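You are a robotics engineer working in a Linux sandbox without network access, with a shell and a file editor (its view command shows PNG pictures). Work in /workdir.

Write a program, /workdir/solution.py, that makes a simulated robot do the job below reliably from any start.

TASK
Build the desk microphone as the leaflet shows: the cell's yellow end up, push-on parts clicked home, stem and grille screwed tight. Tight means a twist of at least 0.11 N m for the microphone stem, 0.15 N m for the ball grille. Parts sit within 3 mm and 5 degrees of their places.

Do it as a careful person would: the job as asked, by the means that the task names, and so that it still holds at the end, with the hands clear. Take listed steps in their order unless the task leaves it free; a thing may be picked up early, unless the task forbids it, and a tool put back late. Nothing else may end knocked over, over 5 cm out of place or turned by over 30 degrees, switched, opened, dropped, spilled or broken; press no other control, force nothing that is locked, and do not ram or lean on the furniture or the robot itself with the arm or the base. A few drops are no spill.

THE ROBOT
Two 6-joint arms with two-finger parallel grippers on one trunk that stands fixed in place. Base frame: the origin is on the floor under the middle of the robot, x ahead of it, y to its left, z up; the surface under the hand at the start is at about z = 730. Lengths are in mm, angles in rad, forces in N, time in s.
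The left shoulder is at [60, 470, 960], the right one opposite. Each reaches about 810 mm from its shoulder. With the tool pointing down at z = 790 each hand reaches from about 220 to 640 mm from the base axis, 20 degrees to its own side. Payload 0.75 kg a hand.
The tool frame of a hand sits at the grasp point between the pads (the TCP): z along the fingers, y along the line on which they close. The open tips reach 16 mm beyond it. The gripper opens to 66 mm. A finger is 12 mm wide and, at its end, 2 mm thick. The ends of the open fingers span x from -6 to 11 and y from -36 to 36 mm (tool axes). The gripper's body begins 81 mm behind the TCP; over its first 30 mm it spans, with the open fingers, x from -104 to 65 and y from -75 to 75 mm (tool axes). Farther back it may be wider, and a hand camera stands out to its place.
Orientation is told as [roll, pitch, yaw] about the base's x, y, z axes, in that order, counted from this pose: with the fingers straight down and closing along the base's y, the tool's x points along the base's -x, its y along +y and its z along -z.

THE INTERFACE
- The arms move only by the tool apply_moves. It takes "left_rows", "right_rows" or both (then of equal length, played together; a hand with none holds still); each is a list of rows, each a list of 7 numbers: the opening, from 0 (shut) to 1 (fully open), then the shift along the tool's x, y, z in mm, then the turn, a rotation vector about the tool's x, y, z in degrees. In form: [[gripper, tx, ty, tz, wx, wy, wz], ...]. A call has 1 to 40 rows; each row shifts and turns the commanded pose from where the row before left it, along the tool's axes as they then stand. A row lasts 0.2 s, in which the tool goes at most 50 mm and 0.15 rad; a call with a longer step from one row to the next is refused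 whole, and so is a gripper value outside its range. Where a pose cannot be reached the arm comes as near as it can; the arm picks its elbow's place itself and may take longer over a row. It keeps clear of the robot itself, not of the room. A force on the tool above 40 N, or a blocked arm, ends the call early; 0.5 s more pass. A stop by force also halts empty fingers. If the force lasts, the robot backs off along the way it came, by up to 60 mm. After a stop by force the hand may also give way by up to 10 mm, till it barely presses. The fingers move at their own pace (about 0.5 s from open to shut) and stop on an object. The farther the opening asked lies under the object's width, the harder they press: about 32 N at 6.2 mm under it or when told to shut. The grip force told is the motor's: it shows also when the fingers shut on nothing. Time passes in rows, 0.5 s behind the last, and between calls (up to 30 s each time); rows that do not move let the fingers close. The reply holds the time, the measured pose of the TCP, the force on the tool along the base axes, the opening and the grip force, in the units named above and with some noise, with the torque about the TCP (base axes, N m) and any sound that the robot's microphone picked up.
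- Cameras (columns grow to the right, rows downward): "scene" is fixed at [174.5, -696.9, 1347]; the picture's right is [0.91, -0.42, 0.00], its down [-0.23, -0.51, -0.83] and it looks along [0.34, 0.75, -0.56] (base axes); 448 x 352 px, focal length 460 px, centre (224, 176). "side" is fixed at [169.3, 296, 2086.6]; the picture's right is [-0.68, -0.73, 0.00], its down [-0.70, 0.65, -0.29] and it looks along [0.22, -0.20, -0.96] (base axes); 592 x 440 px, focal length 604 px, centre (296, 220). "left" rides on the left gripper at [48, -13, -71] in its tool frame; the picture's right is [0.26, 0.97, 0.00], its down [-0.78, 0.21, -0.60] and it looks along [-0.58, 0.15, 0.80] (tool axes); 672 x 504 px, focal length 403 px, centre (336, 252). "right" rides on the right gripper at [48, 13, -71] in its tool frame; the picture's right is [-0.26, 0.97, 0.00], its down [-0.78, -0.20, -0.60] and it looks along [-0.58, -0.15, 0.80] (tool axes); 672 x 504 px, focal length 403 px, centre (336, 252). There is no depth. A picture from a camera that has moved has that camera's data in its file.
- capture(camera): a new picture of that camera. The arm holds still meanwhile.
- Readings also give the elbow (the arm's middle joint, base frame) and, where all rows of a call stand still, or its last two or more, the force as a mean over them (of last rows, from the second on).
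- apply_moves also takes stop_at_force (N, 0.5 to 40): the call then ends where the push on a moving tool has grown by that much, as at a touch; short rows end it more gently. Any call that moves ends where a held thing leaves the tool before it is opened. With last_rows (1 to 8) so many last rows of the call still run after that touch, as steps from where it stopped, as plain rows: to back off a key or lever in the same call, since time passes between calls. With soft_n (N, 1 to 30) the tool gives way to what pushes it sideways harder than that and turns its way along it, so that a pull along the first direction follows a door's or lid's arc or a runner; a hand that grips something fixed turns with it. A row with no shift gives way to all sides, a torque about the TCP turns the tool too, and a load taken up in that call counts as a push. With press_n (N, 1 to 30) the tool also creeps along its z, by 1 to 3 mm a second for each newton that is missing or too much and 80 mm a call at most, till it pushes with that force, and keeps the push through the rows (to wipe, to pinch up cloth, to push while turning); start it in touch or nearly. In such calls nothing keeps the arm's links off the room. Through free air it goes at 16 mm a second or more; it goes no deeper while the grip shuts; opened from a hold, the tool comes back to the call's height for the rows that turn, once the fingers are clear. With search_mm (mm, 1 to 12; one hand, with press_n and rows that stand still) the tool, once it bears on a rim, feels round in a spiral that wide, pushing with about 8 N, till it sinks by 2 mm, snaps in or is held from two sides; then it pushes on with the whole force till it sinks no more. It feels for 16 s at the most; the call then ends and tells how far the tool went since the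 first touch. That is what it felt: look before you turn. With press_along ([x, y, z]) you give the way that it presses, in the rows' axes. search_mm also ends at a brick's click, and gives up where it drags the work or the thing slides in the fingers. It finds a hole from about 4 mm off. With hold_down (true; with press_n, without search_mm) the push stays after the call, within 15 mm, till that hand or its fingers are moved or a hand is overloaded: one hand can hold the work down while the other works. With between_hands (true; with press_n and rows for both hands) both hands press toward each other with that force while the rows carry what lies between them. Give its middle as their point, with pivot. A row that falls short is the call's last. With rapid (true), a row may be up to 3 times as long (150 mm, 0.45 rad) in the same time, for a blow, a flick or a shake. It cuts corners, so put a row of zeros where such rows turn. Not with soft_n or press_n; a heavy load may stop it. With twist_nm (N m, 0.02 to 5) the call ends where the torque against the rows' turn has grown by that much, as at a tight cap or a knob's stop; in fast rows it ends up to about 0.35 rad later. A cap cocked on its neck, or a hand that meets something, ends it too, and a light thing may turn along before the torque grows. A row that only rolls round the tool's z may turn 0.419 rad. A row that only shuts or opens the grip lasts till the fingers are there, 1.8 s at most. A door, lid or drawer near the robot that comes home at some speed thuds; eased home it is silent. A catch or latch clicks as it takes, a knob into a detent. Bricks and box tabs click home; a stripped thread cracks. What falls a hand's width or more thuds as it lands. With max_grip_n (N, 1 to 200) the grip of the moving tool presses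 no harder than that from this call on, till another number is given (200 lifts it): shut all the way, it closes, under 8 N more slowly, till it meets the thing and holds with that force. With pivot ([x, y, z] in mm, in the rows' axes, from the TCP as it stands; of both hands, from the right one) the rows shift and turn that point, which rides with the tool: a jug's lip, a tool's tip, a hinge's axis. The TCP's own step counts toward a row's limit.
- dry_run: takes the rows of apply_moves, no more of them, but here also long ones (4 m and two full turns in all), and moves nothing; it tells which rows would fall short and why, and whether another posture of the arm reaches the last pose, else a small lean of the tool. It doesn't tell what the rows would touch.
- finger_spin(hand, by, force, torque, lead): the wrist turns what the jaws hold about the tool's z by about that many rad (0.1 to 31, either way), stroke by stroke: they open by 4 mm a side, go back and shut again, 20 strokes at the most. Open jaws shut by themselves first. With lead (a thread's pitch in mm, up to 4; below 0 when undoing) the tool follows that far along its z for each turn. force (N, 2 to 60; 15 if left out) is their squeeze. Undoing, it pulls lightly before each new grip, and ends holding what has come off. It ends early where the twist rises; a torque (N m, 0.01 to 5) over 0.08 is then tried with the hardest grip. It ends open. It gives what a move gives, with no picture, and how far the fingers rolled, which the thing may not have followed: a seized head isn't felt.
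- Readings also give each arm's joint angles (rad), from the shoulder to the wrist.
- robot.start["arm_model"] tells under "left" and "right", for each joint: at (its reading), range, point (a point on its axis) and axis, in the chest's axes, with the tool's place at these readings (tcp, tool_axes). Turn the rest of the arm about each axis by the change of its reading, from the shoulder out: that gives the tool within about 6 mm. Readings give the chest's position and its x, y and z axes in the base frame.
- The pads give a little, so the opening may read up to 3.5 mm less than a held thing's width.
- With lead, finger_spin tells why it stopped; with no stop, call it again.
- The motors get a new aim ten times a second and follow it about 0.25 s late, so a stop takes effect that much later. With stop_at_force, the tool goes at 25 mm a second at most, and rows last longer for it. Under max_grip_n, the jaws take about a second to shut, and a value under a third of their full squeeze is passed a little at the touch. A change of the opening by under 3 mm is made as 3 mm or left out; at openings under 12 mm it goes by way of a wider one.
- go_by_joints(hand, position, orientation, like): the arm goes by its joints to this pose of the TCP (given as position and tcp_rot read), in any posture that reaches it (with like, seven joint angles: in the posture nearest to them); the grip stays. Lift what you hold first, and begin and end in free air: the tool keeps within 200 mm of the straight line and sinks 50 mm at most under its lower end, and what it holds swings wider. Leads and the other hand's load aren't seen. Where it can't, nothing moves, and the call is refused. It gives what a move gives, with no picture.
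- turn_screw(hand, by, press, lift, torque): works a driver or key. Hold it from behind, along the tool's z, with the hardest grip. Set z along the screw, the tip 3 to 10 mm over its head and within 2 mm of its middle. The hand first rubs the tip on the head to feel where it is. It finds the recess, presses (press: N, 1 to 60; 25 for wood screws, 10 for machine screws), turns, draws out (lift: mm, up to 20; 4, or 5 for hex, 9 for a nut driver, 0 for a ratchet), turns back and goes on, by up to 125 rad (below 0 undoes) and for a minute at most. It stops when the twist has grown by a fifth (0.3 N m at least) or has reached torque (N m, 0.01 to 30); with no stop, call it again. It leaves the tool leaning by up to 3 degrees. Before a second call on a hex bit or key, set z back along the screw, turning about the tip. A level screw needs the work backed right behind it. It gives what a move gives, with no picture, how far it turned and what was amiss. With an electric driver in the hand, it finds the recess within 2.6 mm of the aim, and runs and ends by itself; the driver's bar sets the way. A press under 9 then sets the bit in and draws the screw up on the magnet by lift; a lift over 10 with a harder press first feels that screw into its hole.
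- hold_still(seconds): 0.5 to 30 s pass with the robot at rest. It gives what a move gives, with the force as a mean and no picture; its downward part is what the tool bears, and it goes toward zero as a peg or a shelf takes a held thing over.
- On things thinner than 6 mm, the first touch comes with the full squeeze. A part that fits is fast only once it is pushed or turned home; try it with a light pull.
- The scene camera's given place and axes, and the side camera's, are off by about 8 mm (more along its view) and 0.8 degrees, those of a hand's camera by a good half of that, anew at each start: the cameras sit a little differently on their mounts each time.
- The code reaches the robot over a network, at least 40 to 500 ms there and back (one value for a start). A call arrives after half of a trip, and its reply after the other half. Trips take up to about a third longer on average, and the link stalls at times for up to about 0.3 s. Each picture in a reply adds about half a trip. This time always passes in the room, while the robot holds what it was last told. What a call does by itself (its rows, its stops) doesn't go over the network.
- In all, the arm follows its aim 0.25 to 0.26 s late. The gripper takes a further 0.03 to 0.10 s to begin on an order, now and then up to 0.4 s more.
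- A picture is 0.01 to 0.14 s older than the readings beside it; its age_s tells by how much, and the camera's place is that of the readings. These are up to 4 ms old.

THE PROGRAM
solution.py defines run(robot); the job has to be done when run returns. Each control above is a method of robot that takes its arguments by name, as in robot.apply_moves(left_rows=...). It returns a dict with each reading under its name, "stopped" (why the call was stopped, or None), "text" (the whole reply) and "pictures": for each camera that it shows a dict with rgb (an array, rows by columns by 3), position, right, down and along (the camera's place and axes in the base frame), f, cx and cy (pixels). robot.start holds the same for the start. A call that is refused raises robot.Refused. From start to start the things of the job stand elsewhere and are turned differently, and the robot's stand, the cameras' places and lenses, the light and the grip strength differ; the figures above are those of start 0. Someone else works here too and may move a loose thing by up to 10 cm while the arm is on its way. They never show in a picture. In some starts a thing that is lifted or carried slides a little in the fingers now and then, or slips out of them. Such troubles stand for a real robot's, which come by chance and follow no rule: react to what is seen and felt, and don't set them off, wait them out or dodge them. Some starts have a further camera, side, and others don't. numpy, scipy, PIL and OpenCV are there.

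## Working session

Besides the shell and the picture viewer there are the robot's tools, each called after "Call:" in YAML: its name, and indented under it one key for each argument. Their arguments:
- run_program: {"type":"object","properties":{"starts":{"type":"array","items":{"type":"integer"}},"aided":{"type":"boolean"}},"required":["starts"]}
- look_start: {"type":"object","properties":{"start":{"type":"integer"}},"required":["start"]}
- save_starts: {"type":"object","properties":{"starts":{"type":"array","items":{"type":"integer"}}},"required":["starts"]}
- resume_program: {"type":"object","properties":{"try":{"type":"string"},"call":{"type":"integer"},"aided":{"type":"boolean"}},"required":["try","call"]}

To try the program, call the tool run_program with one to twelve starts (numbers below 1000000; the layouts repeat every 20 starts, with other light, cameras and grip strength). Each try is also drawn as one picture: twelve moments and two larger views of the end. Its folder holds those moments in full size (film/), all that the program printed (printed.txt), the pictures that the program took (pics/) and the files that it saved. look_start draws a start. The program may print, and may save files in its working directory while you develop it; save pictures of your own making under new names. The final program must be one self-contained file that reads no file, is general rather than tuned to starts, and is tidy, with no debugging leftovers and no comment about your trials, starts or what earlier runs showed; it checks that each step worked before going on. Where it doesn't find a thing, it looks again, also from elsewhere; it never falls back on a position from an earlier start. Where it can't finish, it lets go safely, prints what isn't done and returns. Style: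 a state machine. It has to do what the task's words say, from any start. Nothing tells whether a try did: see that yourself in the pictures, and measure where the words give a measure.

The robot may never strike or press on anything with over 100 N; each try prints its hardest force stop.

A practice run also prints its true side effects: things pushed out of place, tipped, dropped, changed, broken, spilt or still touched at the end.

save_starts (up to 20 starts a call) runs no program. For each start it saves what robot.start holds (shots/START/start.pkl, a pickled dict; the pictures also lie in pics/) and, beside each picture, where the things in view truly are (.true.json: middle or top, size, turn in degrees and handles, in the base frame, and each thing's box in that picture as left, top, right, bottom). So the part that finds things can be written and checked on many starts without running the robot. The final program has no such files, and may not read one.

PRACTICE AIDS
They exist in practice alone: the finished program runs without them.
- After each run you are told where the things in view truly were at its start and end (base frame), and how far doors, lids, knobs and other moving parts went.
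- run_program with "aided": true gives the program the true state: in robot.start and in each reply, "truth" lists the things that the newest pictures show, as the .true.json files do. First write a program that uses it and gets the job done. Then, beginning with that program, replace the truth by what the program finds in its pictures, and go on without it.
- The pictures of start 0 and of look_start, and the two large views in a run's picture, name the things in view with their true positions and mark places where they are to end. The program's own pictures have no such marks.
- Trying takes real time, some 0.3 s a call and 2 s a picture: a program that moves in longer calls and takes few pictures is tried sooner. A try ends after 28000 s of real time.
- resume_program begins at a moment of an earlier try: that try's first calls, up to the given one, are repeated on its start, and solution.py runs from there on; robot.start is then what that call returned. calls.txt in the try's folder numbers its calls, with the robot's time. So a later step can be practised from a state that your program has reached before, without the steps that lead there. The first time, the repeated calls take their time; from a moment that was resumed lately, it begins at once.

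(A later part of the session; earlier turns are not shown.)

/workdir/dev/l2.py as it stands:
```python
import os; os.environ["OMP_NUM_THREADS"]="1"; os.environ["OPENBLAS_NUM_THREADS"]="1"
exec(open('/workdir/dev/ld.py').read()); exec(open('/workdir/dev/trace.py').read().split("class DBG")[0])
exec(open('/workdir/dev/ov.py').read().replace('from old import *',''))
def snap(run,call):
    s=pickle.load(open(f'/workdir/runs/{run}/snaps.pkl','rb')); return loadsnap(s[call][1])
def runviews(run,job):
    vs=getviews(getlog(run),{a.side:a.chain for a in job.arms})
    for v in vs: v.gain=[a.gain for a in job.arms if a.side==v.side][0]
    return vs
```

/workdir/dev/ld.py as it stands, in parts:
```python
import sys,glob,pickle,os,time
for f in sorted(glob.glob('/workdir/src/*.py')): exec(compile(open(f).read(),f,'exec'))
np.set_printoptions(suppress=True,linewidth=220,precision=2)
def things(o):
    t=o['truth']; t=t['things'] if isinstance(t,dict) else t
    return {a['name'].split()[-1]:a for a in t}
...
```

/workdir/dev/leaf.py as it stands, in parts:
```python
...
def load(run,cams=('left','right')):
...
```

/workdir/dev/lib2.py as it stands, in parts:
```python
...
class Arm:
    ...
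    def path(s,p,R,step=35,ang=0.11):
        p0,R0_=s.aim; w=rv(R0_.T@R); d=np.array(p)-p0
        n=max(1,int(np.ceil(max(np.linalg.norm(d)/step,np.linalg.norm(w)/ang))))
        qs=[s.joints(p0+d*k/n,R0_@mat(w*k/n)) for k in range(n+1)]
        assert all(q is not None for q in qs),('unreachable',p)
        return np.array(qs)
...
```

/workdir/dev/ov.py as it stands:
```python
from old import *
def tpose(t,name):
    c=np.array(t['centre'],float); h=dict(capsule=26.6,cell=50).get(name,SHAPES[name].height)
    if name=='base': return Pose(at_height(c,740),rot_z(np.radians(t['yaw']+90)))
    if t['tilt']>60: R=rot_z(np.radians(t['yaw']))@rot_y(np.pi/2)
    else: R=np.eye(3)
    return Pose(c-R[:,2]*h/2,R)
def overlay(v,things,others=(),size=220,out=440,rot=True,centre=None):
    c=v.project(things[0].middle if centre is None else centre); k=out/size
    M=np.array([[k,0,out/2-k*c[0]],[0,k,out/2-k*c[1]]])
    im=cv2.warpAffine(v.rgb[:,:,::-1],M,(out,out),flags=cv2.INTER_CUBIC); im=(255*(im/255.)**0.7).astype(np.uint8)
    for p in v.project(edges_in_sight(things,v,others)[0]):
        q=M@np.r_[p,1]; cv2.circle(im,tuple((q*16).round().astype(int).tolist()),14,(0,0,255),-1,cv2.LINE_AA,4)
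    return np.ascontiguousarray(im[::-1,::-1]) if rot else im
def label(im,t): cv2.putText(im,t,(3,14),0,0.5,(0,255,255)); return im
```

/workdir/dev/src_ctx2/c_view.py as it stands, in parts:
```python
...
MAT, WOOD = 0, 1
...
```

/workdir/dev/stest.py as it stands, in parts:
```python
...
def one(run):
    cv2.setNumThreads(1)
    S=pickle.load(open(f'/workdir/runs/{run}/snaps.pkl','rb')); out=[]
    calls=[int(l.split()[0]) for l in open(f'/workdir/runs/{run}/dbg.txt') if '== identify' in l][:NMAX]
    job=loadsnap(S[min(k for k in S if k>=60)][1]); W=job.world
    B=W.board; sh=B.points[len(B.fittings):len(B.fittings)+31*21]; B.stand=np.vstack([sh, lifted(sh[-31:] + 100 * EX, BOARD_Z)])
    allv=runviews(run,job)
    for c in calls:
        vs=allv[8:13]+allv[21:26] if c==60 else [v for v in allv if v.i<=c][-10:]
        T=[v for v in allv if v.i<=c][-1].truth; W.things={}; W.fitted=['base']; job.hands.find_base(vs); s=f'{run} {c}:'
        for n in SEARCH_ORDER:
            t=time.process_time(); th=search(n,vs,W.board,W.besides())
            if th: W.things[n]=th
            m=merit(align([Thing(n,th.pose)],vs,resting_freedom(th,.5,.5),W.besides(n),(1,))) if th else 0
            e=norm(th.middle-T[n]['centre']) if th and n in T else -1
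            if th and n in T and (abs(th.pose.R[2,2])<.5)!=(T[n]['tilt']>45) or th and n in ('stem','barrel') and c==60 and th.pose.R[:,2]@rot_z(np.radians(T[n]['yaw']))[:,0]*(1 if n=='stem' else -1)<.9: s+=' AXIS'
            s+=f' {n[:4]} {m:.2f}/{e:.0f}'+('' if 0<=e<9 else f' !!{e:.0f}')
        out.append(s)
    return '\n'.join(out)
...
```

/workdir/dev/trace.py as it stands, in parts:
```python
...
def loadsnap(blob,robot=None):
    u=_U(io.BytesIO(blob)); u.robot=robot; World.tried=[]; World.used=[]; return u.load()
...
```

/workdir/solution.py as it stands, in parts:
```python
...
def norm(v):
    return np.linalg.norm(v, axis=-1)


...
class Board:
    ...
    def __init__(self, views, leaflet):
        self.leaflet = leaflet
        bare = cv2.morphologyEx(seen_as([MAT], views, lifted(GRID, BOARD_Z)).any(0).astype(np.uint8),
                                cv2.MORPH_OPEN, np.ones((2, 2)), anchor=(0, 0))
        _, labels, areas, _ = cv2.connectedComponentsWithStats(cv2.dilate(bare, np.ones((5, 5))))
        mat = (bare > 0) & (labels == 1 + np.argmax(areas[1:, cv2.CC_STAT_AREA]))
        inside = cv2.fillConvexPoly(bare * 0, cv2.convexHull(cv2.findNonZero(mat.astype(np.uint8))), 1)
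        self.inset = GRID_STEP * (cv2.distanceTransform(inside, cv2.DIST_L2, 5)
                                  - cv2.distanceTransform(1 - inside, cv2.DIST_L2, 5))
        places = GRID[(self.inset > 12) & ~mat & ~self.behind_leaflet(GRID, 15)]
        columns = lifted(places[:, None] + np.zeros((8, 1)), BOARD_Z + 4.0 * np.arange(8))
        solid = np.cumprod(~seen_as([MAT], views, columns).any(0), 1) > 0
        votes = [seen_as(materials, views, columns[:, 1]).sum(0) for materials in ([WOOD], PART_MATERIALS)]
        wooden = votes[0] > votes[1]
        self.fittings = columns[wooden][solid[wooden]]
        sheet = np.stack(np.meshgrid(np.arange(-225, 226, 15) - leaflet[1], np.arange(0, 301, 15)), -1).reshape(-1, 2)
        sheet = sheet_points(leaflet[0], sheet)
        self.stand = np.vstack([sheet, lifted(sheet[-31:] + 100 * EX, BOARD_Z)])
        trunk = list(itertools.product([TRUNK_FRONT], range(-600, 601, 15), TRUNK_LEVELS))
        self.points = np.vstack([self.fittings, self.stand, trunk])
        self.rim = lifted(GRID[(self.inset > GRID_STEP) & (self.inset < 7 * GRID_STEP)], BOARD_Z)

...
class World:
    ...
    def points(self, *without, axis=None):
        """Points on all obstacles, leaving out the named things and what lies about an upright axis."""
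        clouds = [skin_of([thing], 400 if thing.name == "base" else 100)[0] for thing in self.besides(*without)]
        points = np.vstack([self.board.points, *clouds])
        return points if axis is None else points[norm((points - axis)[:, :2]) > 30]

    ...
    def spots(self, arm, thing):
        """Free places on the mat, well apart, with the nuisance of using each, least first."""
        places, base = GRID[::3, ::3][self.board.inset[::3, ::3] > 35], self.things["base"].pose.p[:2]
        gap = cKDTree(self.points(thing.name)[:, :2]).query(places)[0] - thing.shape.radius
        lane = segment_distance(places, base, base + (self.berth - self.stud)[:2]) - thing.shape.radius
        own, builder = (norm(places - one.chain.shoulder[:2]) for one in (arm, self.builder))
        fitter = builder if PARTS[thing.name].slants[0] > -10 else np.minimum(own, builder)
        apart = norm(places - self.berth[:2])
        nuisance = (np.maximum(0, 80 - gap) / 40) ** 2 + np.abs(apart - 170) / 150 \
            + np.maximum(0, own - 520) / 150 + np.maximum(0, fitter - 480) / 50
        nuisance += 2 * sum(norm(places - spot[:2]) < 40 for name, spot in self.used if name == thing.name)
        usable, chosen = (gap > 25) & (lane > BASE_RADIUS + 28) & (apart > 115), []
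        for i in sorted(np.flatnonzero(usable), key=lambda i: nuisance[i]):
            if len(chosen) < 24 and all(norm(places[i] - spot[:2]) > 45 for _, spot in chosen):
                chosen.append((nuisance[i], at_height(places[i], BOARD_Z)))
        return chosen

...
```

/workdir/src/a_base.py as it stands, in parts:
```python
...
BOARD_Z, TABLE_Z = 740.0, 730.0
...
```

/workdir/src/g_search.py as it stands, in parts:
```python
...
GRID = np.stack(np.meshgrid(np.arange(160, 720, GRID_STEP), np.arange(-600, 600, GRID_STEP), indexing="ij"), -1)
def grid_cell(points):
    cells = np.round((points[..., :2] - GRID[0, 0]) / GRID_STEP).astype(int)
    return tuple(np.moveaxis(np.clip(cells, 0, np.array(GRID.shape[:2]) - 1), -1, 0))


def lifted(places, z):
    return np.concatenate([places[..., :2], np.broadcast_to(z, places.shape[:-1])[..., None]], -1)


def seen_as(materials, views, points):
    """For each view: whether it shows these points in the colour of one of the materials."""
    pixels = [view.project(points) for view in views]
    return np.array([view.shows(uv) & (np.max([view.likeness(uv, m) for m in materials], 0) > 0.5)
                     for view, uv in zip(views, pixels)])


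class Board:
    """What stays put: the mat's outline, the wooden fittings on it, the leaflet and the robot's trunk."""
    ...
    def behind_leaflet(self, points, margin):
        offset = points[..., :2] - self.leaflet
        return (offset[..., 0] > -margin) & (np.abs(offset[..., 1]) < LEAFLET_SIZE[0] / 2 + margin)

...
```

View /tmp/k139.png

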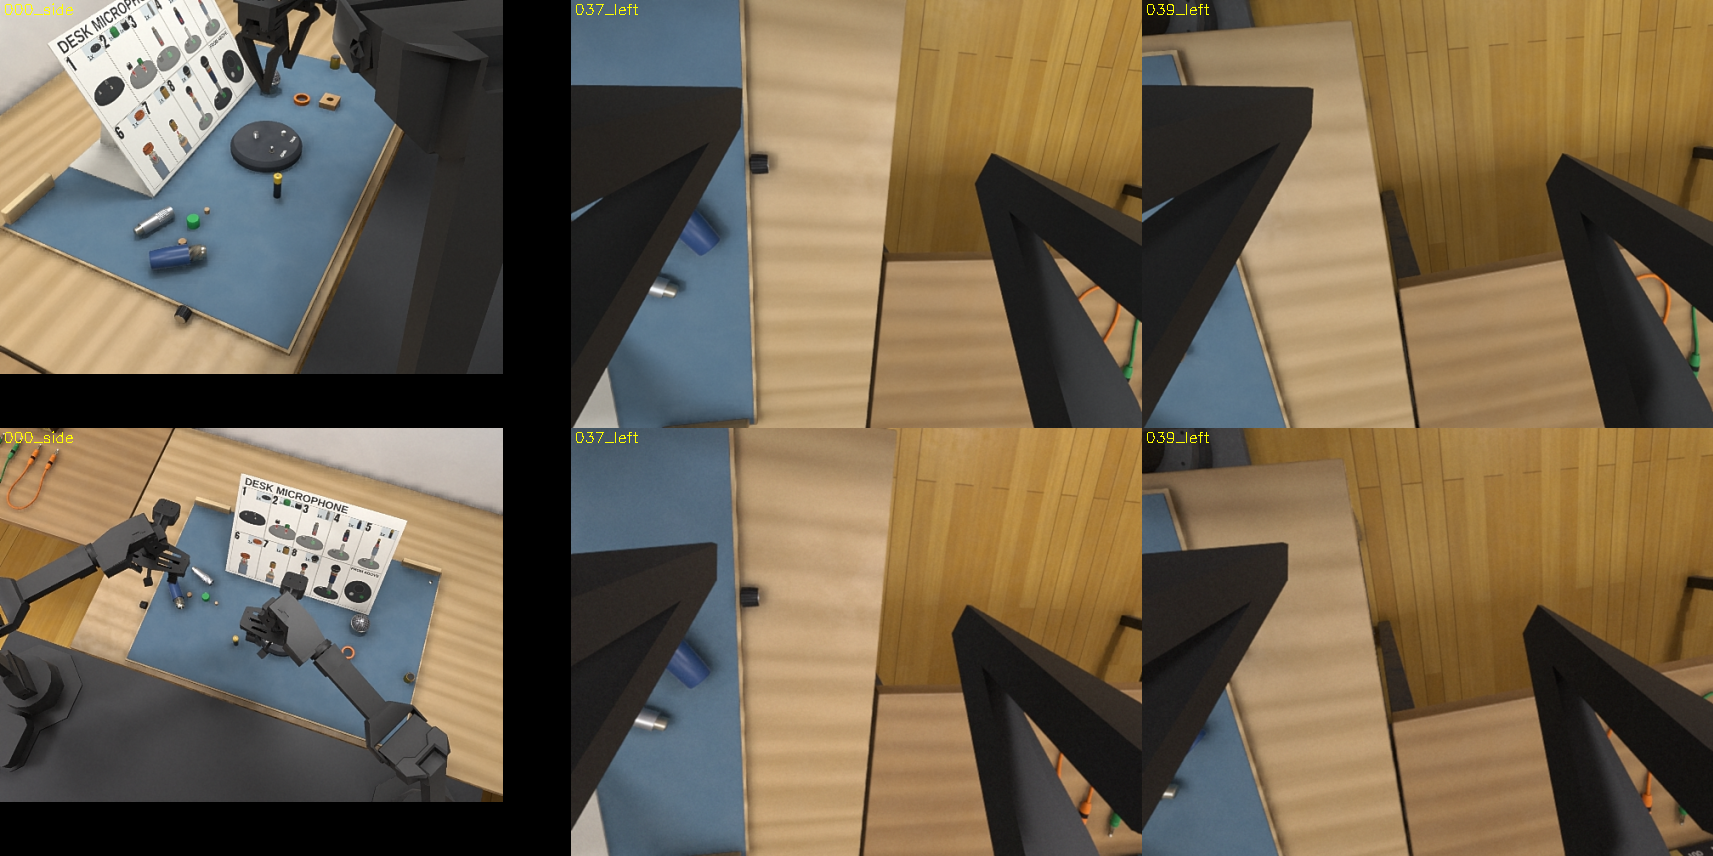

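```bash
cd /workdir && cat > dev/pegs.py <<'EOF'
exec(open('/workdir/dev/l2.py').read())
import sys,glob
from multiprocessing import Pool
def one(run):
    cv2.setNumThreads(1)
    try:
        S=pickle.load(open(f'/workdir/runs/{run}/snaps.pkl','rb'))
        job=loadsnap(S[min(k for k in S if k>=60)][1]); W=job.world
        vs=[v for v in runviews(run,job) if v.i<=62]
        if len(vs)<26: return None
    except Exception as e: return None
    B=Board(vs,W.board.leaflet)
    m=np.zeros(GRID.shape[:2],np.uint8); m[grid_cell(B.fittings)]=1
    n,lab,st,ce=cv2.connectedComponentsWithStats(cv2.dilate(m,np.ones((3,3))))
    cl=[(int(160+4*c[1]),int(-600+4*c[0]),int(m[lab==k].sum())) for k,c in enumerate(ce) if k]
    P=lifted(GRID,BOARD_Z+4)
    wood=seen_as([WOOD],vs,P).sum(0); mat=seen_as([MAT],vs,P).sum(0); part=seen_as(PART_MATERIALS,vs,P).sum(0)
    P0=lifted(GRID,BOARD_Z); mat0=seen_as([MAT],vs,P0).sum(0)
    pickle.dump((wood,mat,part,mat0,m,B.inset,B.behind_leaflet(GRID,15)),open(f'/tmp/peg_{run}.pkl','wb'))
    return f'{run} {cl}'
runs=sorted(os.path.basename(os.path.dirname(f)) for f in glob.glob('/workdir/runs/*/snaps.pkl') if f.split('/')[3]>='037')
with Pool(2) as p:
    for r in p.imap(one,runs):
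        if r: print(r,flush=True)
EOF
timeout 550 python dev/pegs.py
```

```text
037_start12 [(467, -200, 67), (544, 282, 4), (548, 200, 1)]
037_start19 [(360, -250, 51), (440, 150, 2), (440, 232, 5)]
037_start21 [(359, -302, 78), (440, 96, 1), (440, 178, 5)]
037_start22 [(370, -254, 23)]
037_start24 [(363, -302, 73), (444, 178, 4)]
037_start25 [(363, -208, 41), (445, 273, 3)]
037_start27 [(316, -102, 62), (396, 300, 1), (398, 378, 4)]
038_start10 [(353, -104, 58), (436, 376, 7), (436, 296, 1)]
038_start11 [(367, -203, 47), (446, 196, 2), (446, 278, 2)]
038_start13 [(348, -252, 8), (368, -238, 2), (375, -263, 7), (440, 230, 2), (444, 148, 1)]
038_start14 [(361, -253, 38), (440, 148, 1), (440, 226, 4)]
038_start15 [(362, -104, 57), (444, 296, 1), (445, 376, 4), (480, -268, 1)]
038_start16 [(369, -200, 50), (448, 200, 1), (446, 282, 4)]
038_start9 [(404, -252, 1), (433, -261, 9), (496, 230, 2), (502, 148, 2)]
039_start17 [(363, -304, 47), (448, 180, 1)]
039_start18 [(314, -102, 51), (396, 378, 3), (396, 300, 1)]
039_start20 [(409, -155, 51), (488, 244, 1), (492, 326, 2)]
039_start23 [(408, -252, 61), (487, 228, 3)]
039_start28 [(368, -101, 29), (447, 380, 4)]
039_start39 [(359, -250, 44), (439, 233, 4)]
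039_start41 [(360, -305, 40), (440, 96, 1), (440, 180, 2)]
041_start43 [(410, -253, 49), (485, 227, 5)]
041_start46 [(415, -104, 63), (476, -286, 62), (495, 376, 3), (598, -286, 34)]
041_start52 [(481, -209, 15), (544, 282, 4), (548, 200, 1)]
041_start59 [(359, -250, 55), (439, 231, 6)]
042_start44 [(364, -302, 53), (443, 178, 4)]
042_start47 [(316, -102, 46), (396, 300, 1), (398, 378, 4)]
042_start48 [(365, -101, 57), (448, 300, 1), (447, 379, 6)]
042_start79 [(361, -253, 26), (438, 152, 2), (438, 232, 4)]
043_start48 [(366, -101, 53), (447, 379, 6)]
043_start63 [(392, -242, 2), (414, -255, 36), (484, 232, 1)]
043_start74 [(360, -253, 60), (440, 148, 1), (440, 226, 4)]
043_start79 [(360, -252, 25), (438, 152, 2), (437, 233, 3)]
045_start105 [(361, -206, 58), (442, 274, 3), (444, 192, 1)]
046_start105 [(362, -206, 52), (445, 273, 3)]
046_start62 [(375, -263, 13), (376, -237, 4), (442, 232, 2), (444, 148, 1)]
046_start66 [(400, -92, 1), (426, -107, 15), (496, 296, 1), (494, 378, 3)]
050_start117 [(363, -315, 17), (368, -292, 1), (444, 180, 1)]
050_start119 [(369, -254, 14), (408, -412, 1), (436, 152, 1), (444, 232, 1)]
056_start117 [(362, -305, 34), (448, 180, 1)]
056_start119 [(344, -236, 2), (372, -249, 11), (444, 232, 1)]
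056_start63 [(408, -253, 48), (487, 228, 5)]
058_start2 [(366, -252, 37), (444, 228, 5), (444, 148, 1)]
058_start5 [(364, -207, 37), (444, 276, 1)]
059_start2 [(371, -252, 28), (444, 228, 5), (444, 148, 1)]
059_start5 [(366, -208, 32), (444, 276, 1)]
064_start1004 [(363, -303, 64), (443, 178, 4)]
064_start157 [(361, -305, 39), (444, 96, 1), (448, 180, 1)]
```

```bash
cd /workdir && cat > dev/pegs2.py <<'EOF'
import pickle,glob,cv2,numpy as np
for f in sorted(glob.glob('/tmp/peg_*.pkl')):
    wood,mat,part,mat0,m,inset,behind=pickle.load(open(f,'rb'))
    ok=(inset>12)&~behind
    new=ok&(wood>=2)&(wood>mat)&(wood>part)
    a=(new|(m>0)).astype(np.uint8)
    n,lab,st,ce=cv2.connectedComponentsWithStats(cv2.dilate(a,np.ones((3,3))))
    print(f[9:-4],[(int(160+4*c[1]),int(-600+4*c[0]),int(m[lab==k].sum()),int(new[lab==k].sum()),int((wood-mat)[(lab==k)].max())) for k,c in enumerate(ce) if k])
EOF
python dev/pegs2.py; grep -n "WOOD\|^MAT\|PART_MATERIALS" solution.py; sed -n 495,506p solution.py
```

```text
037_start12 [(469, -198, 67, 80, 10), (546, 202, 1, 3, 7), (546, 283, 4, 8, 11)]
037_start19 [(363, -249, 51, 64, 7), (440, 152, 2, 3, 8), (440, 234, 5, 9, 8)]
037_start21 [(361, -302, 78, 89, 7), (441, 100, 1, 4, 10), (440, 180, 5, 8, 11)]
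037_start22 [(367, -249, 23, 48, 6), (448, 154, 0, 2, 7), (446, 233, 0, 3, 9)]
037_start24 [(364, -301, 73, 77, 7), (444, 180, 4, 6, 11), (446, 100, 0, 2, 8)]
037_start25 [(364, -206, 41, 57, 11), (444, 275, 3, 7, 5), (445, 194, 0, 3, 7)]
037_start27 [(317, -102, 62, 66, 9), (398, 301, 1, 3, 8), (399, 380, 4, 7, 4)]
038_start10 [(370, -280, 0, 22, 8), (356, -102, 58, 77, 10), (436, 378, 7, 9, 5), (437, 298, 1, 3, 6), (500, -276, 0, 9, 9)]
038_start11 [(369, -202, 47, 68, 11), (446, 198, 2, 4, 10), (448, 280, 2, 7, 8)]
038_start13 [(348, -250, 8, 9, 5), (373, -235, 2, 5, 6), (375, -263, 7, 7, 6), (445, 232, 2, 5, 7), (446, 150, 1, 4, 10)]
038_start14 [(361, -252, 38, 43, 8), (442, 150, 1, 4, 6), (442, 228, 4, 9, 10)]
038_start15 [(364, -102, 57, 73, 10), (445, 298, 1, 3, 6), (447, 378, 4, 9, 5), (480, -268, 1, 1, 2)]
038_start16 [(370, -198, 50, 57, 10), (448, 202, 1, 2, 8), (448, 283, 4, 7, 7)]
038_start9 [(404, -252, 1, 1, 4), (436, -255, 9, 18, 8), (501, 230, 2, 3, 9), (502, 150, 2, 4, 8)]
039_start17 [(363, -303, 47, 50, 7), (445, 101, 0, 3, 11), (446, 182, 1, 3, 7)]
039_start18 [(316, -100, 51, 64, 9), (397, 379, 3, 6, 3), (398, 300, 1, 2, 7)]
039_start20 [(409, -153, 51, 62, 11), (489, 246, 1, 3, 11), (492, 328, 2, 6, 8)]
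039_start23 [(408, -250, 61, 66, 8), (488, 228, 3, 5, 10)]
039_start28 [(371, -99, 29, 43, 9), (450, 302, 0, 4, 5), (449, 380, 4, 7, 4)]
039_start39 [(361, -249, 44, 65, 7), (440, 154, 0, 2, 8), (440, 237, 4, 8, 9)]
039_start41 [(363, -304, 40, 53, 8), (442, 98, 1, 4, 10), (442, 181, 2, 5, 11)]
041_start43 [(410, -251, 49, 55, 8), (488, 152, 0, 1, 5), (488, 228, 5, 9, 12), (704, -416, 0, 5, 3)]
041_start46 [(448, -281, 62, 124, 10), (416, -102, 63, 75, 11), (496, 300, 0, 1, 6), (496, 376, 3, 4, 4), (617, -281, 34, 75, 12)]
041_start52 [(482, -200, 15, 20, 11), (546, 202, 1, 3, 8), (546, 284, 4, 8, 11)]
041_start59 [(361, -247, 55, 83, 8), (440, 154, 0, 2, 8), (440, 233, 6, 8, 9)]
042_start44 [(364, -300, 53, 59, 9), (444, 181, 4, 9, 10), (446, 100, 0, 2, 7)]
042_start47 [(318, -101, 46, 50, 9), (398, 301, 1, 3, 8), (399, 380, 4, 7, 5)]
042_start48 [(368, -99, 57, 67, 9), (450, 300, 1, 2, 5), (448, 380, 6, 9, 4)]
042_start79 [(362, -248, 26, 41, 7), (438, 153, 2, 3, 11), (440, 232, 4, 7, 8)]
043_start48 [(368, -100, 53, 61, 8), (449, 301, 0, 3, 5), (447, 380, 6, 8, 4)]
043_start63 [(411, -250, 38, 49, 9), (489, 233, 1, 4, 10)]
043_start74 [(340, -314, 0, 2, 4), (362, -251, 60, 74, 9), (442, 148, 1, 2, 7), (442, 228, 4, 7, 10)]
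043_start79 [(362, -248, 25, 41, 7), (438, 154, 2, 4, 11), (440, 234, 3, 6, 8)]
045_start105 [(364, -205, 58, 72, 10), (444, 276, 3, 7, 6), (445, 194, 1, 3, 8)]
046_start105 [(364, -204, 52, 67, 10), (446, 197, 0, 3, 10), (446, 276, 3, 6, 5)]
046_start62 [(377, -252, 17, 27, 9), (446, 233, 2, 5, 9), (446, 152, 1, 4, 10)]
046_start66 [(400, -92, 1, 1, 6), (426, -102, 15, 19, 11), (497, 297, 1, 3, 5), (498, 378, 3, 6, 5)]
050_start117 [(368, -310, 18, 28, 7), (446, 100, 0, 2, 8), (447, 181, 1, 4, 7)]
050_start119 [(372, -251, 14, 24, 8), (408, -412, 1, 1, 2), (440, 153, 1, 4, 10), (444, 236, 1, 3, 8)]
056_start117 [(363, -304, 34, 35, 7), (446, 100, 0, 2, 9), (448, 182, 1, 4, 7)]
056_start119 [(344, -236, 2, 2, 5), (373, -245, 11, 19, 8), (441, 153, 0, 3, 10), (444, 232, 1, 3, 6)]
056_start63 [(410, -251, 48, 55, 9), (488, 152, 0, 1, 6), (488, 228, 5, 6, 10)]
058_start2 [(370, -251, 37, 51, 7), (444, 230, 5, 8, 10), (445, 150, 1, 3, 9)]
058_start5 [(366, -206, 37, 51, 10), (444, 275, 1, 4, 6), (446, 196, 0, 4, 9), (540, -372, 0, 1, 1)]
059_start2 [(373, -252, 28, 40, 7), (445, 230, 5, 9, 10), (445, 150, 1, 3, 9)]
059_start5 [(369, -207, 32, 46, 10), (446, 276, 1, 6, 5), (445, 194, 0, 3, 9)]
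064_start1004 [(364, -302, 64, 72, 7), (443, 180, 4, 7, 10), (444, 100, 0, 1, 7)]
064_start157 [(363, -303, 39, 50, 8), (445, 98, 1, 3, 9), (448, 180, 1, 1, 7)]
405:MAT_COLOUR, FAINT_EDGE = vec(98, 121, 141), 0.25
406:MATERIALS = {           # ranges of redness, blueness and brightness (see View.tones)
425:MAT, WOOD, *PART_MATERIALS, MIRROR = range(len(MATERIALS))
873:        votes = [seen_as(materials, views, columns[:, 1]).sum(0) for materials in ([WOOD], PART_MATERIALS)]
    def tones(self):
        """Each pixel's redness, blueness and brightness, on log scales."""
        r, g, b = np.log(cv2.GaussianBlur(self.rgb * self.gain, (0, 0), 0.8) + 12).transpose(2, 0, 1)
        return np.dstack([r - g, b - g, (r + g + b) / 3]).astype(np.float32)

    def likeness(self, uv, materials):
        """How well the picture's colours at these pixels suit these materials (0 to 1)."""
        tones, ranges = sample(self.tones, uv), TONE_RANGES[materials]
        beyond = (tones - np.clip(tones, ranges[..., 0], ranges[..., 1])) / TONE_SLACK
        return np.exp(-0.5 * np.einsum("...c,...c->...", beyond, beyond))
```

```bash
cd /workdir && grep -H "TROUBLE" runs/04*/dbg.txt runs/05*/dbg.txt runs/06*/dbg.txt 2>/dev/null | sed 's/runs\///; s/\/dbg.txt//' | cut -c1-190 | tail -80; echo; sed -n '/== drag/,/== fetch/p' runs/064_start1004/dbg.txt | cut -c1-200 | head -40
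```

```text
043_start74: 386   !! TROUBLE the left arm was stopped: stopped in row 3 (left hand): the held thing left the tool; the commanded pose is now the measured one @ play < send < glide < fetch
043_start74: 625   !! TROUBLE dropped on purpose @ 
043_start74: 766   !! TROUBLE dropped on purpose @ 
043_start74: 902   !! TROUBLE dropped on purpose @ 
043_start74: 988   !! TROUBLE the right arm was stopped: stopped in row 4 (right hand): the held thing left the tool; the commanded pose is now the measured one @ play < send < sweep < trave
043_start74:1118   !! TROUBLE dropped on purpose @ 
043_start79:  80   !! TROUBLE dropped on purpose @ 
043_start79: 198   !! TROUBLE dropped on purpose @ 
043_start79: 364   !! TROUBLE dropped on purpose @ 
043_start79: 623   !! TROUBLE the left arm was stopped: stopped in row 3 (left hand): the held thing left the tool; the commanded pose is now the measured one @ play < send < glide < fetch
043_start79: 796   !! TROUBLE the left arm was stopped: stopped in row 3 (left hand): the held thing left the tool; the commanded pose is now the measured one @ play < send < glide < fetch
043_start79: 945   !! TROUBLE dropped on purpose @ 
043_start79:1047   !! TROUBLE dropped on purpose @ 
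043_start79:1075   !! TROUBLE the capsule was not found @ choose
043_start79:1103   !! TROUBLE the capsule was not found @ choose
043_start79:1131   !! TROUBLE the capsule was not found @ choose
043_start79:1159   !! TROUBLE the capsule was not found @ choose
043_start79:1187   !! TROUBLE the capsule was not found @ choose
043_start79:1215   !! TROUBLE the capsule was not found @ choose
043_start79:1243   !! TROUBLE the capsule was not found @ choose
043_start79:1271   !! TROUBLE the capsule was not found @ choose
043_start79:1299   !! TROUBLE the capsule was not found @ choose
046_start62: 252   !! TROUBLE the left hand has not got hold of the stem @ shut_on < take < fetch
046_start66: 208   !! TROUBLE the left hand has not got hold of the stem @ shut_on < take < fetch
047_start62: 249   !! TROUBLE the left hand met something on its way down @ come_down < take < fetch
050_start117: 263   !! TROUBLE the cap does not sit in the hand as it should @ watch_held < offer
050_start117: 325   !! TROUBLE the cap does not go onto its place @ offer
050_start117: 438   !! TROUBLE the cap does not go onto its place @ offer
050_start117: 565   !! TROUBLE the cap does not go onto its place @ offer
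050_start117: 638   !! TROUBLE the cap does not sit in the hand as it should @ watch_held < offer
050_start117: 704   !! TROUBLE the cap does not go onto its place @ offer
050_start119: 710   !! TROUBLE the right arm was stopped: stopped in row 3 (right hand): the held thing left the tool; the commanded pose is now the measured one @ play < send < glide < fetc
056_start117: 155   !! TROUBLE the right hand has not got hold of the capsule @ shut_on < take < fetch
056_start119: 147   !! TROUBLE the left hand has not got hold of the cap @ shut_on < take < fetch
056_start63: 461   !! TROUBLE the left arm was stopped: stopped in row 27 (left hand): the held thing left the tool; the commanded pose is now the measured one @ play < send < sweep < travel
056_start63: 824   !! TROUBLE the right arm was stopped: stopped in row 5 (right hand): the held thing left the tool; the commanded pose is now the measured one @ play < send < sweep < trave
056_start63: 896   !! TROUBLE the grille does not sit in the hand as it should @ watch_held < fetch
056_start63: 992   !! TROUBLE the grille does not go onto its place @ offer
056_start63:1034   !! TROUBLE the right arm was stopped: stopped in row 11 (right hand): the held thing left the tool; the commanded pose is now the measured one @ play < send < sweep < trav
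058_start2: 171   !! TROUBLE lost on purpose @ push2 < offer
058_start2: 199   !! TROUBLE the base was not found @ find_base < identify
058_start2: 227   !! TROUBLE the base was not found @ find_base < identify
058_start2: 260   !! TROUBLE the base is not where it was @ find_assembly < drag
058_start2: 288   !! TROUBLE the base was not found @ find_base < identify
058_start2: 316   !! TROUBLE the base was not found @ find_base < identify
058_start2: 344   !! TROUBLE the base was not found @ find_base < identify
058_start2: 388   !! TROUBLE the right hand has not got hold of the stud @ shut_on < drag
058_start2: 417   !! TROUBLE the base was not found @ find_base < identify
058_start2: 445   !! TROUBLE the base was not found @ find_base < identify
058_start5: 160   !! TROUBLE lost on purpose @ push2 < offer
058_start5: 189   !! TROUBLE the base was not found @ find_base < identify
058_start5: 217   !! TROUBLE the base was not found @ find_base < identify
058_start5: 259   !! TROUBLE the right hand has not got hold of the stud @ shut_on < drag
058_start5: 288   !! TROUBLE the base was not found @ find_base < identify
058_start5: 316   !! TROUBLE the base was not found @ find_base < identify
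058_start5: 344   !! TROUBLE the base was not found @ find_base < identify
058_start5: 377   !! TROUBLE the base is not where it was @ find_assembly < drag
058_start5: 405   !! TROUBLE the base was not found @ find_base < identify
058_start5: 433   !! TROUBLE the base was not found @ find_base < identify
059_start2: 175   !! TROUBLE lost on purpose @ push2 < offer
059_start2: 270   !! TROUBLE lost on purpose @ push2 < offer
059_start2: 401   !! TROUBLE lost on purpose @ push2 < offer
059_start2: 580   !! TROUBLE lost on purpose @ push2 < offer
059_start2: 758   !! TROUBLE lost on purpose @ push2 < offer
059_start2: 849   !! TROUBLE lost on purpose @ push2 < offer
059_start2: 929   !! TROUBLE lost on purpose @ push2 < offer
059_start2:1039   !! TROUBLE lost on purpose @ push2 < offer
059_start5: 169   !! TROUBLE lost on purpose @ push2 < offer
059_start5: 264   !! TROUBLE lost on purpose @ push2 < offer
059_start5: 431   !! TROUBLE lost on purpose @ push2 < offer
059_start5: 464   !! TROUBLE there is no way to take the stem @ fetch
059_start5: 634   !! TROUBLE lost on purpose @ push2 < offer
059_start5: 735   !! TROUBLE lost on purpose @ push2 < offer
059_start5: 830   !! TROUBLE lost on purpose @ push2 < offer
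059_start5: 902   !! TROUBLE lost on purpose @ push2 < offer
059_start5:1031   !! TROUBLE lost on purpose @ push2 < offer
064_start1004:  84   !! TROUBLE the right arm was stopped: stopped in row 1 (right hand): the held thing left the tool; the commanded pose is now the measured one @ play < send < glide < dra
064_start1004: 265   !! TROUBLE the left arm was stopped: stopped in row 3 (left hand): the held thing left the tool; the commanded pose is now the measured one @ play < send < glide < fetch
064_start1004: 665   !! TROUBLE the right arm was stopped: stopped in row 6 (right hand): the held thing left the tool; the commanded pose is now the measured one @ play < send < sweep < tra
064_start157: 205   !! TROUBLE the right arm was stopped: stopped in row 3 (right hand): the held thing left the tool; the commanded pose is now the measured one @ play < send < glide < drag

  60 == drag  t=114
  65   align x1 base [ 423.4 -100.3  752.6] ax [0. 0. 1.] moved [-0.1  0.1 -0.1] e0.55 c0.98 n551 m0.51 true [ 423. -100.  758.] tilt 0 yaw -90.0 
  73   lower r to [ 445.4 -100.4  768.6] miss [-0.1 -0.8  0.5] n6 trim [ 2.1 -3.1  6.1  6.3 -3.8  7.6] F[-2.4 -1.9  1.4] w30.0 
  74   shut r stud at [ 445.6 -101.4  768.8] F[-3.6 -3.2  2.2] w9.2 grip 32.9 
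  84   apply_moves STOPPED stopped in row 1 (right hand): the held thing left the tool; the commanded pose is now the measured one 
  84   !! TROUBLE the right arm was stopped: stopped in row 1 (right hand): the held thing left the tool; the commanded pose is now the measured one @ play < send < glide < drag
  84 == recover  t=182
  89 == survey  t=189
 114 == identify  t=237
 114   align x1 base [306.8   9.1 752.7] ax [0. 0. 1.] moved [-1.2  1.1  0.7] e0.61 c0.98 n781 m0.57 true [306.   9. 758.] tilt 0 yaw -16.0 
 114   align x1 base [306.5   9.  752.1] ax [0. 0. 1.] moved [-1.5  1.   0.1] e0.36 c0.81 n779 m0.28 true [306.   9. 758.] tilt 0 yaw -16.0 
 114   align x1 base [306.8   9.1 752.9] ax [0. 0. 1.] moved [-1.2  1.1  0.9] e0.33 c0.79 n816 m0.25 true [306.   9. 758.] tilt 0 yaw -16.0 
 114   align x1 base [306.8   9.1 752.7] ax [0. 0. 1.] moved [-1.2  1.1  0.7] e0.61 c0.98 n781 m0.57 true [306.   9. 758.] tilt 0 yaw -16.0 
 114   align x1 base [306.8   9.  752.8] ax [0. 0. 1.] moved [-0.  -0.1  0.1] e0.58 c0.98 n781 m0.55 true [306.   9. 758.] tilt 0 yaw -16.0 
 114   align x1 base [ 420.6 -100.9  752. ] ax [0. 0. 1.] moved [-2.8 -0.6 -0.6] e0.02 c0.00 n811 m0.00 true [306.   9. 758.] tilt 0 yaw -16.0 
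 114   align x1 base [422.4 -99.9 752.4] ax [0. 0. 1.] moved [-0.9  0.4 -0.1] e0.01 c0.00 n805 m0.00 true [306.   9. 758.] tilt 0 yaw -16.0 
 114   align x1 base [ 423.  -103.3  752.5] ax [0. 0. 1.] moved [-0.4 -3.  -0.1] e0.01 c0.00 n812 m0.00 true [306.   9. 758.] tilt 0 yaw -16.0 
 114   align x1 base [ 420.6 -100.9  752. ] ax [0. 0. 1.] moved [-2.8 -0.6 -0.6] e0.02 c0.00 n811 m0.00 true [306.   9. 758.] tilt 0 yaw -16.0 
 114   align x1 base [ 420.1 -100.9  752. ] ax [0. 0. 1.] moved [-0.5  0.   0.1] e0.02 c0.00 n810 m0.00 true [306.   9. 758.] tilt 0 yaw -16.0 
 114   search barrel [333.2 222.2 756.4] ax [-0.715 -0.699  0.002] e0.29 c0.90 n319 m0.24 true [332. 222. 756.] tilt 90 yaw -45.0 (4.2s)
 114   search grille [ 430.1 -448.1  768.4] ax [0. 0. 1.] e0.38 c0.88 n170 m0.29 true [ 431. -449.  768.] tilt 0 yaw -85.0 (6.5s)
 114   search stem [423.6  83.1 750.6] ax [-0.475  0.88   0.002] e0.22 c0.94 n317 m0.19 true [423.  83. 750.] tilt 90 yaw 29.0 (3.9s)
 114   search ring [ 387.4 -350.3  745.2] ax [0. 0. 1.] e0.71 c0.89 n164 m0.54 true [ 387. -350.  745.] tilt 0 yaw 45.0 (2.4s)
 114   search cap [458.  224.7 748.8] ax [0. 0. 1.] e0.64 c0.94 n168 m0.51 true [457. 225. 748.] tilt 0 yaw 69.0 (3.3s)
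 114   search cell [467.8  21.8 764.3] ax [0. 0. 1.] e0.65 c0.64 n406 m0.39 true [467.  22. 765.] tilt 0 yaw -75.0 (4.3s)
 114   search capsule [ 291.7 -384.5  754.1] ax [0. 0. 1.] e0.50 c0.69 n225 m0.31 true [ 291. -384.  753.] tilt 0 yaw 119.0 (3.9s)
 114   search knob [452.2 275.5 748.4] ax [0. 0. 1.] e0.56 c0.88 n160 m0.41 true [451. 276. 748.] tilt 0 yaw 14.0 (3.8s)
 114 == choose  t=237
 114   berth [294.   37.2 764.8] from [312.8  30.2 764.8] 
 114 == fetch cap t=237
```

```bash
cd /workdir && R=$(ls -d runs/06[0-3]_start137); sed -n 178,222p $R/calls.txt | tr '\n' ';'; echo; echo; R=$(ls -d runs/063_start1004); sed -n 64,112p $R/calls.txt | tr '\n' ';'; sed -n 260,396p solution.py
```

```text
178 273.5 s apply_moves;179 274.5 s apply_moves;180 275.4 s apply_moves;181 276.2 s apply_moves;182 277.2 s apply_moves;183 278.1 s apply_moves;184 279.0 s apply_moves;185 279.9 s apply_moves;186 280.8 s apply_moves;187 281.7 s apply_moves;188 282.8 s apply_moves;189 284.5 s apply_moves;190 286.2 s apply_moves;191 288.0 s apply_moves;192 289.7 s apply_moves;193 291.4 s apply_moves;194 293.1 s apply_moves;195 294.8 s apply_moves;196 296.8 s apply_moves;197 297.9 s apply_moves;198 298.9 s apply_moves;199 300.0 s apply_moves;200 301.1 s apply_moves;201 302.1 s go_by_joints;202 307.4 s apply_moves;203 308.5 s apply_moves;204 311.8 s apply_moves;205 312.0 s capture;206 315.6 s apply_moves;207 315.8 s capture;208 318.8 s apply_moves;209 319.0 s capture;210 321.6 s apply_moves;211 321.9 s capture;212 323.9 s apply_moves;213 324.1 s capture;214 326.3 s apply_moves;215 327.4 s apply_moves;216 330.8 s apply_moves;217 331.1 s capture;218 334.7 s apply_moves;219 334.9 s capture;220 337.9 s apply_moves;221 338.2 s capture;222 340.8 s apply_moves;

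64 151.2 s apply_moves;65 151.6 s capture;66 153.5 s apply_moves;67 155.5 s apply_moves;68 156.8 s apply_moves;69 157.9 s apply_moves;70 159.0 s apply_moves;71 160.1 s apply_moves;72 161.2 s apply_moves;73 162.5 s apply_moves;74 163.6 s apply_moves;75 164.8 s apply_moves;76 166.0 s apply_moves;77 167.1 s apply_moves;78 168.3 s apply_moves;79 169.7 s apply_moves;80 171.7 s apply_moves;81 173.6 s apply_moves;82 175.5 s apply_moves;83 177.5 s apply_moves;84 179.5 s apply_moves;85 181.5 s apply_moves;86 183.4 s apply_moves;87 185.1 s apply_moves;88 186.6 s apply_moves;89 187.7 s apply_moves;90 188.8 s apply_moves;91 190.2 s apply_moves;92 191.6 s apply_moves;93 193.5 s apply_moves;94 194.7 s go_by_joints;95 200.1 s apply_moves;96 201.2 s apply_moves;97 204.8 s apply_moves;98 205.1 s capture;99 209.1 s apply_moves;100 209.5 s capture;101 212.8 s apply_moves;102 213.2 s capture;103 216.2 s apply_moves;104 216.8 s capture;105 219.2 s apply_moves;106 219.7 s capture;107 222.0 s apply_moves;108 223.9 s apply_moves;109 227.6 s apply_moves;110 227.9 s capture;111 231.9 s apply_moves;112 232.3 s capture;
    def play(self, steps, **options):
        """Plays shifts and turns (in degrees) along the tool's axes."""
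        rows = np.c_[np.full(len(steps), self.opening / FULL_OPENING), steps].tolist()
        for i in range(0, len(rows), 40):
            reply = self.link.call("apply_moves", **{self.side + "_rows": rows[i:i + 40]}, **options)
            if reply["stopped"]:
                self.aim, self.goal, self.trim, self.aim_known = self.q, self.pose, np.zeros(6), False
                raise Stopped(f"the {self.side} arm was stopped: {reply['stopped']}")

    def send(self, stops, pace=35.0, rest=0):
        """Commands straight lines in joint space, at most `pace` mm a row, then `rest` still rows."""
        path = [self.aim]
        for a, b in zip([self.aim, *stops], stops):
            poses = [self.read.tool(q) for q in np.linspace(a, b, 9)]
            rows = 8 * max(max(norm(u.p - v.p) / pace, norm(rotvec(u.R.T @ v.R)) / 0.12)
                           for u, v in zip(poses, poses[1:]))
            path += list(np.linspace(a, b, int(rows) + 2)[1:])
        poses = [self.read.tool(q) for q in path]
        steps = [relative(a, b) for a, b in zip(poses, poses[1:])]
        self.play([[*p, *np.degrees(rotvec(R))] for p, R in steps] + [[0] * 6] * rest)
        self.aim = path[-1]

    def synchronise(self):
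        """Makes the robot's commanded pose equal to `aim` again, as it is not after a stop."""
        q = self.compensate(self.q, 0)
        p, R = self.read.tool(q)
        try:
            reply = self.link.call("go_by_joints", hand=self.side, position=p.tolist(),
                                   orientation=Rotation.from_matrix(R @ DOWNWARD).as_euler("xyz").tolist(),
                                   like=np.insert(q, 2, 0).tolist())
        except Trouble:
            return
        self.aim, self.aim_known = q, not reply["stopped"]

    def sweep(self, stops):
        """Goes through free air by these joint vectors, and comes to rest at the last."""
        self.trim = np.zeros(6)
        if not self.aim_known:
            self.synchronise()
        motions = np.diff([self.q, *stops], axis=0) / 5
        self.goal = self.tip_pose(stops[-1])
        self.send([self.compensate(q, motion) for q, motion in zip(stops, motions)], rest=2)
        if np.abs(self.q - stops[-1]).max() > 0.1:
            self.aim_known = False
            raise Trouble(f"the {self.side} arm did not get where it was sent")

    def glide(self, p, pace=15.0):
        """Moves the tip on a straight line, keeping the tool's axes."""
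        start, R = self.goal
        path = [self.joints(point, R) for point in np.linspace(start, p, int(norm(p - start) / pace) + 2)]
        self.goal = Pose(p, R)
        self.send([self.compensate(b, b - a) for a, b in zip(path, path[1:])])

    def steer(self, p, gain):
        """Bends the wrist, whose joints stick least, so that the tip comes over p."""
        J = self.chain.jacobian(self.q, self.tip)[:2, 3:5]
        change = gain * np.linalg.solve(J.T @ J + 40 ** 2 * np.eye(2), J.T @ (p - self.pose.p)[:2])
        self.trim[3:5] = np.clip(self.trim[3:5] + change, -0.1, 0.1)

    def advance(self, p):
        """Moves the tip to p, and trims the joints that trail for the next move."""
        self.glide(p)
        self.trim += 0.6 * np.clip(self.joints(*self.goal) - self.q, -0.02, 0.02)

    def lower(self, p, tolerance=0.7):
        """Brings the tip straight down onto p; returns how far above p it has come to rest."""
        owed, height = 0.0, self.pose.p[2] - p[2]
        for count in range(24):
            step = np.clip(0.45 * height, min(2.5, height), max(7, height - 25)) if height > 0.5 else 0
            if height - step > 12:
                self.advance(at_height(p, self.goal.p[2] - step))
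            else:
                self.glide(at_height(p, self.goal.p[2] - step))
            miss = self.pose.p - p
            owed, height = max(0, owed + step - height + miss[2]), miss[2]
            blocked = owed > 10 or self.reading("ft_force")[2] > SURE_TOUCH
            if blocked or height < 0.5 and (norm(miss[:2]) < tolerance or count > 16):
                break
            if height < 12:
                self.steer(p, 0.7)
        return height

    def bear(self, p, force):
        """Commands the tip to p, on its way down, with a downward push on top of that."""
        self.goal = Pose(p, self.goal.R)
        q = self.joints(*self.goal)
        deflection = 1e-3 * force * self.chain.jacobian(self.q, self.tip)[2] / JOINT_STIFFNESS
        self.send([self.compensate(q, q - self.joints(p + 3 * UP, self.goal.R)) - deflection])

    def wiggle(self):
        """Rolls the wrist to and fro about the tip, so that a part that bears on a rim slides off it."""
        J = self.chain.jacobian(self.q, self.tip)[:2]
        stroke = 0.25 * np.r_[0, 0, 0, np.linalg.solve(J[:, 3:5], -J[:, 5]), 1]
        self.send([self.aim + stroke * share for share in (1, -1, 1, -1, 0)])

    def push(self, p, most, axis=UP, wiggles=0):
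        """Goes down an axis to p, or till a click, with up to `most` N; returns how far above p it ends."""
        force, lead, clicks = 0.0, np.clip(self.goal.p[2] - self.pose.p[2], -4, 4), self.link.clicks
        for _ in range(80):
            z = self.pose.p[2]
            if z < p[2] + 0.3 or self.link.clicks > clicks or self.reading("ft_force")[2] > HARDEST_READING:
                break
            track = p + axis * (z - p[2])
            self.bear(at_height(track, z + lead - 2), force)
            self.steer(track, 0.4)
            if z - self.pose.p[2] > 1.2:
                force = max(0, force - 4)
            elif force < most:
                force += 2
            elif wiggles and z > p[2] + 2.5:
                self.wiggle()
                wiggles -= z - self.pose.p[2] < 1.5
            else:
                break
        return self.pose.p[2] - p[2]

    def relax(self):
        """Commands the posture that the arm has, so that it presses on nothing."""
        self.goal, self.trim = self.pose, np.zeros(6)
        self.send([self.compensate(self.q, 0)], pace=10)

    def roll(self, angle, pace=0.2):
        """Turns the tool clockwise about its z."""
        rows = int(abs(angle) / pace) + 1
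        self.play([[0, 0, 0, 0, 0, np.degrees(angle / rows)]] * rows)
        step = Pose(np.zeros(3), rot_z(angle))
        self.aim, self.goal = self.read.joints(*placed(self.read.tool(self.aim), step)), placed(self.goal, step)

    def set_opening(self, opening, squeeze=200):
        self.opening = float(np.clip(opening, 0, FULL_OPENING))
        self.play([[0] * 6], max_grip_n=squeeze)

    def look(self):
        picture = self.link.call("capture", camera=self.side)["pictures"][self.side]
        eye, q = camera_pose(picture), self.q
        R = eye.R @ self.read.camera.R.T
```

```bash
cd /workdir && cp -r src dev/src_ctx7 && python - <<'EOF'
import glob
def sub(old,new):
    hit=[f for f in glob.glob('src/*.py') if old in open(f).read()]
    assert len(hit)==1,(old,hit)
    s=open(hit[0]).read(); assert s.count(old)==1
    open(hit[0],'w').write(s.replace(old,new))
sub("""        self.fittings = columns[wooden][solid[wooden]]
""","""        self.fittings = columns[wooden][solid[wooden]]
        low = lifted(GRID[self.inset > 12], BOARD_Z + 4)
        wood, *rest = (seen_as(materials, views, low).sum(0) for materials in ([WOOD], [MAT], PART_MATERIALS))
        self.bumps = low[wood > np.max(rest, 0).clip(1)]        # where a small peg may stand
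""")
sub("""        gap = cKDTree(self.points(thing.name)[:, :2]).query(places)[0] - thing.shape.radius
""","""        obstacles = np.vstack([self.points(thing.name), self.board.bumps])
        gap = cKDTree(obstacles[:, :2]).query(places)[0] - thing.shape.radius
""")
EOF
cat src/*.py > solution.py && diff dev/clean_060.py solution.py; python -m pyflakes solution.py; awk 'length>120' solution.py | wc -l
cat > dev/pegs3.py <<'EOF'
exec(open('/workdir/dev/l2.py').read())
import sys,glob
from multiprocessing import Pool
def one(run):
    cv2.setNumThreads(1)
    try:
        S=pickle.load(open(f'/workdir/runs/{run}/snaps.pkl','rb'))
        k=min(k for k in S if S[k][0] in('drag','fetch')); job=loadsnap(S[k][1]); W=job.world
        vs=[v for v in runviews(run,job) if v.i<=62]
        if len(vs)<26: return None
    except Exception as e: return None
    W.board=B=Board(vs,W.board.leaflet); bumps=B.bumps; out=[]
    for b in (np.zeros((0,3)),bumps):
        B.bumps=b
        sp=[W.spots(W.builder,W.things[n]) for n in ('knob','stem','barrel') if n in W.things]
        out.append((min(len(s) for s in sp),round(max(s[0][0] for s in sp),2),int(min(norm((bumps-p)[:,:2]).min() for s in sp for _,p in s[:6]))))
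    return f'{run} bumps {len(bumps)}  (spots, best nuisance, nearest bump of six best) before {out[0]} after {out[1]}'
runs=sorted(os.path.basename(os.path.dirname(f)) for f in glob.glob('/workdir/runs/*/snaps.pkl') if f.split('/')[3]>='037')
with Pool(2) as p:
    for r in p.imap(one,runs):
        if r: print(r,flush=True)
EOF
timeout 550 python dev/pegs3.py
```

```text
875a876,878
>         low = lifted(GRID[self.inset > 12], BOARD_Z + 4)
>         wood, *rest = (seen_as(materials, views, low).sum(0) for materials in ([WOOD], [MAT], PART_MATERIALS))
>         self.bumps = low[wood > np.max(rest, 0).clip(1)]        # where a small peg may stand
1349c1352,1353
<         gap = cKDTree(self.points(thing.name)[:, :2]).query(places)[0] - thing.shape.radius
---
>         obstacles = np.vstack([self.points(thing.name), self.board.bumps])
>         gap = cKDTree(obstacles[:, :2]).query(places)[0] - thing.shape.radius
0
python3.13: No module named pyflakes
```

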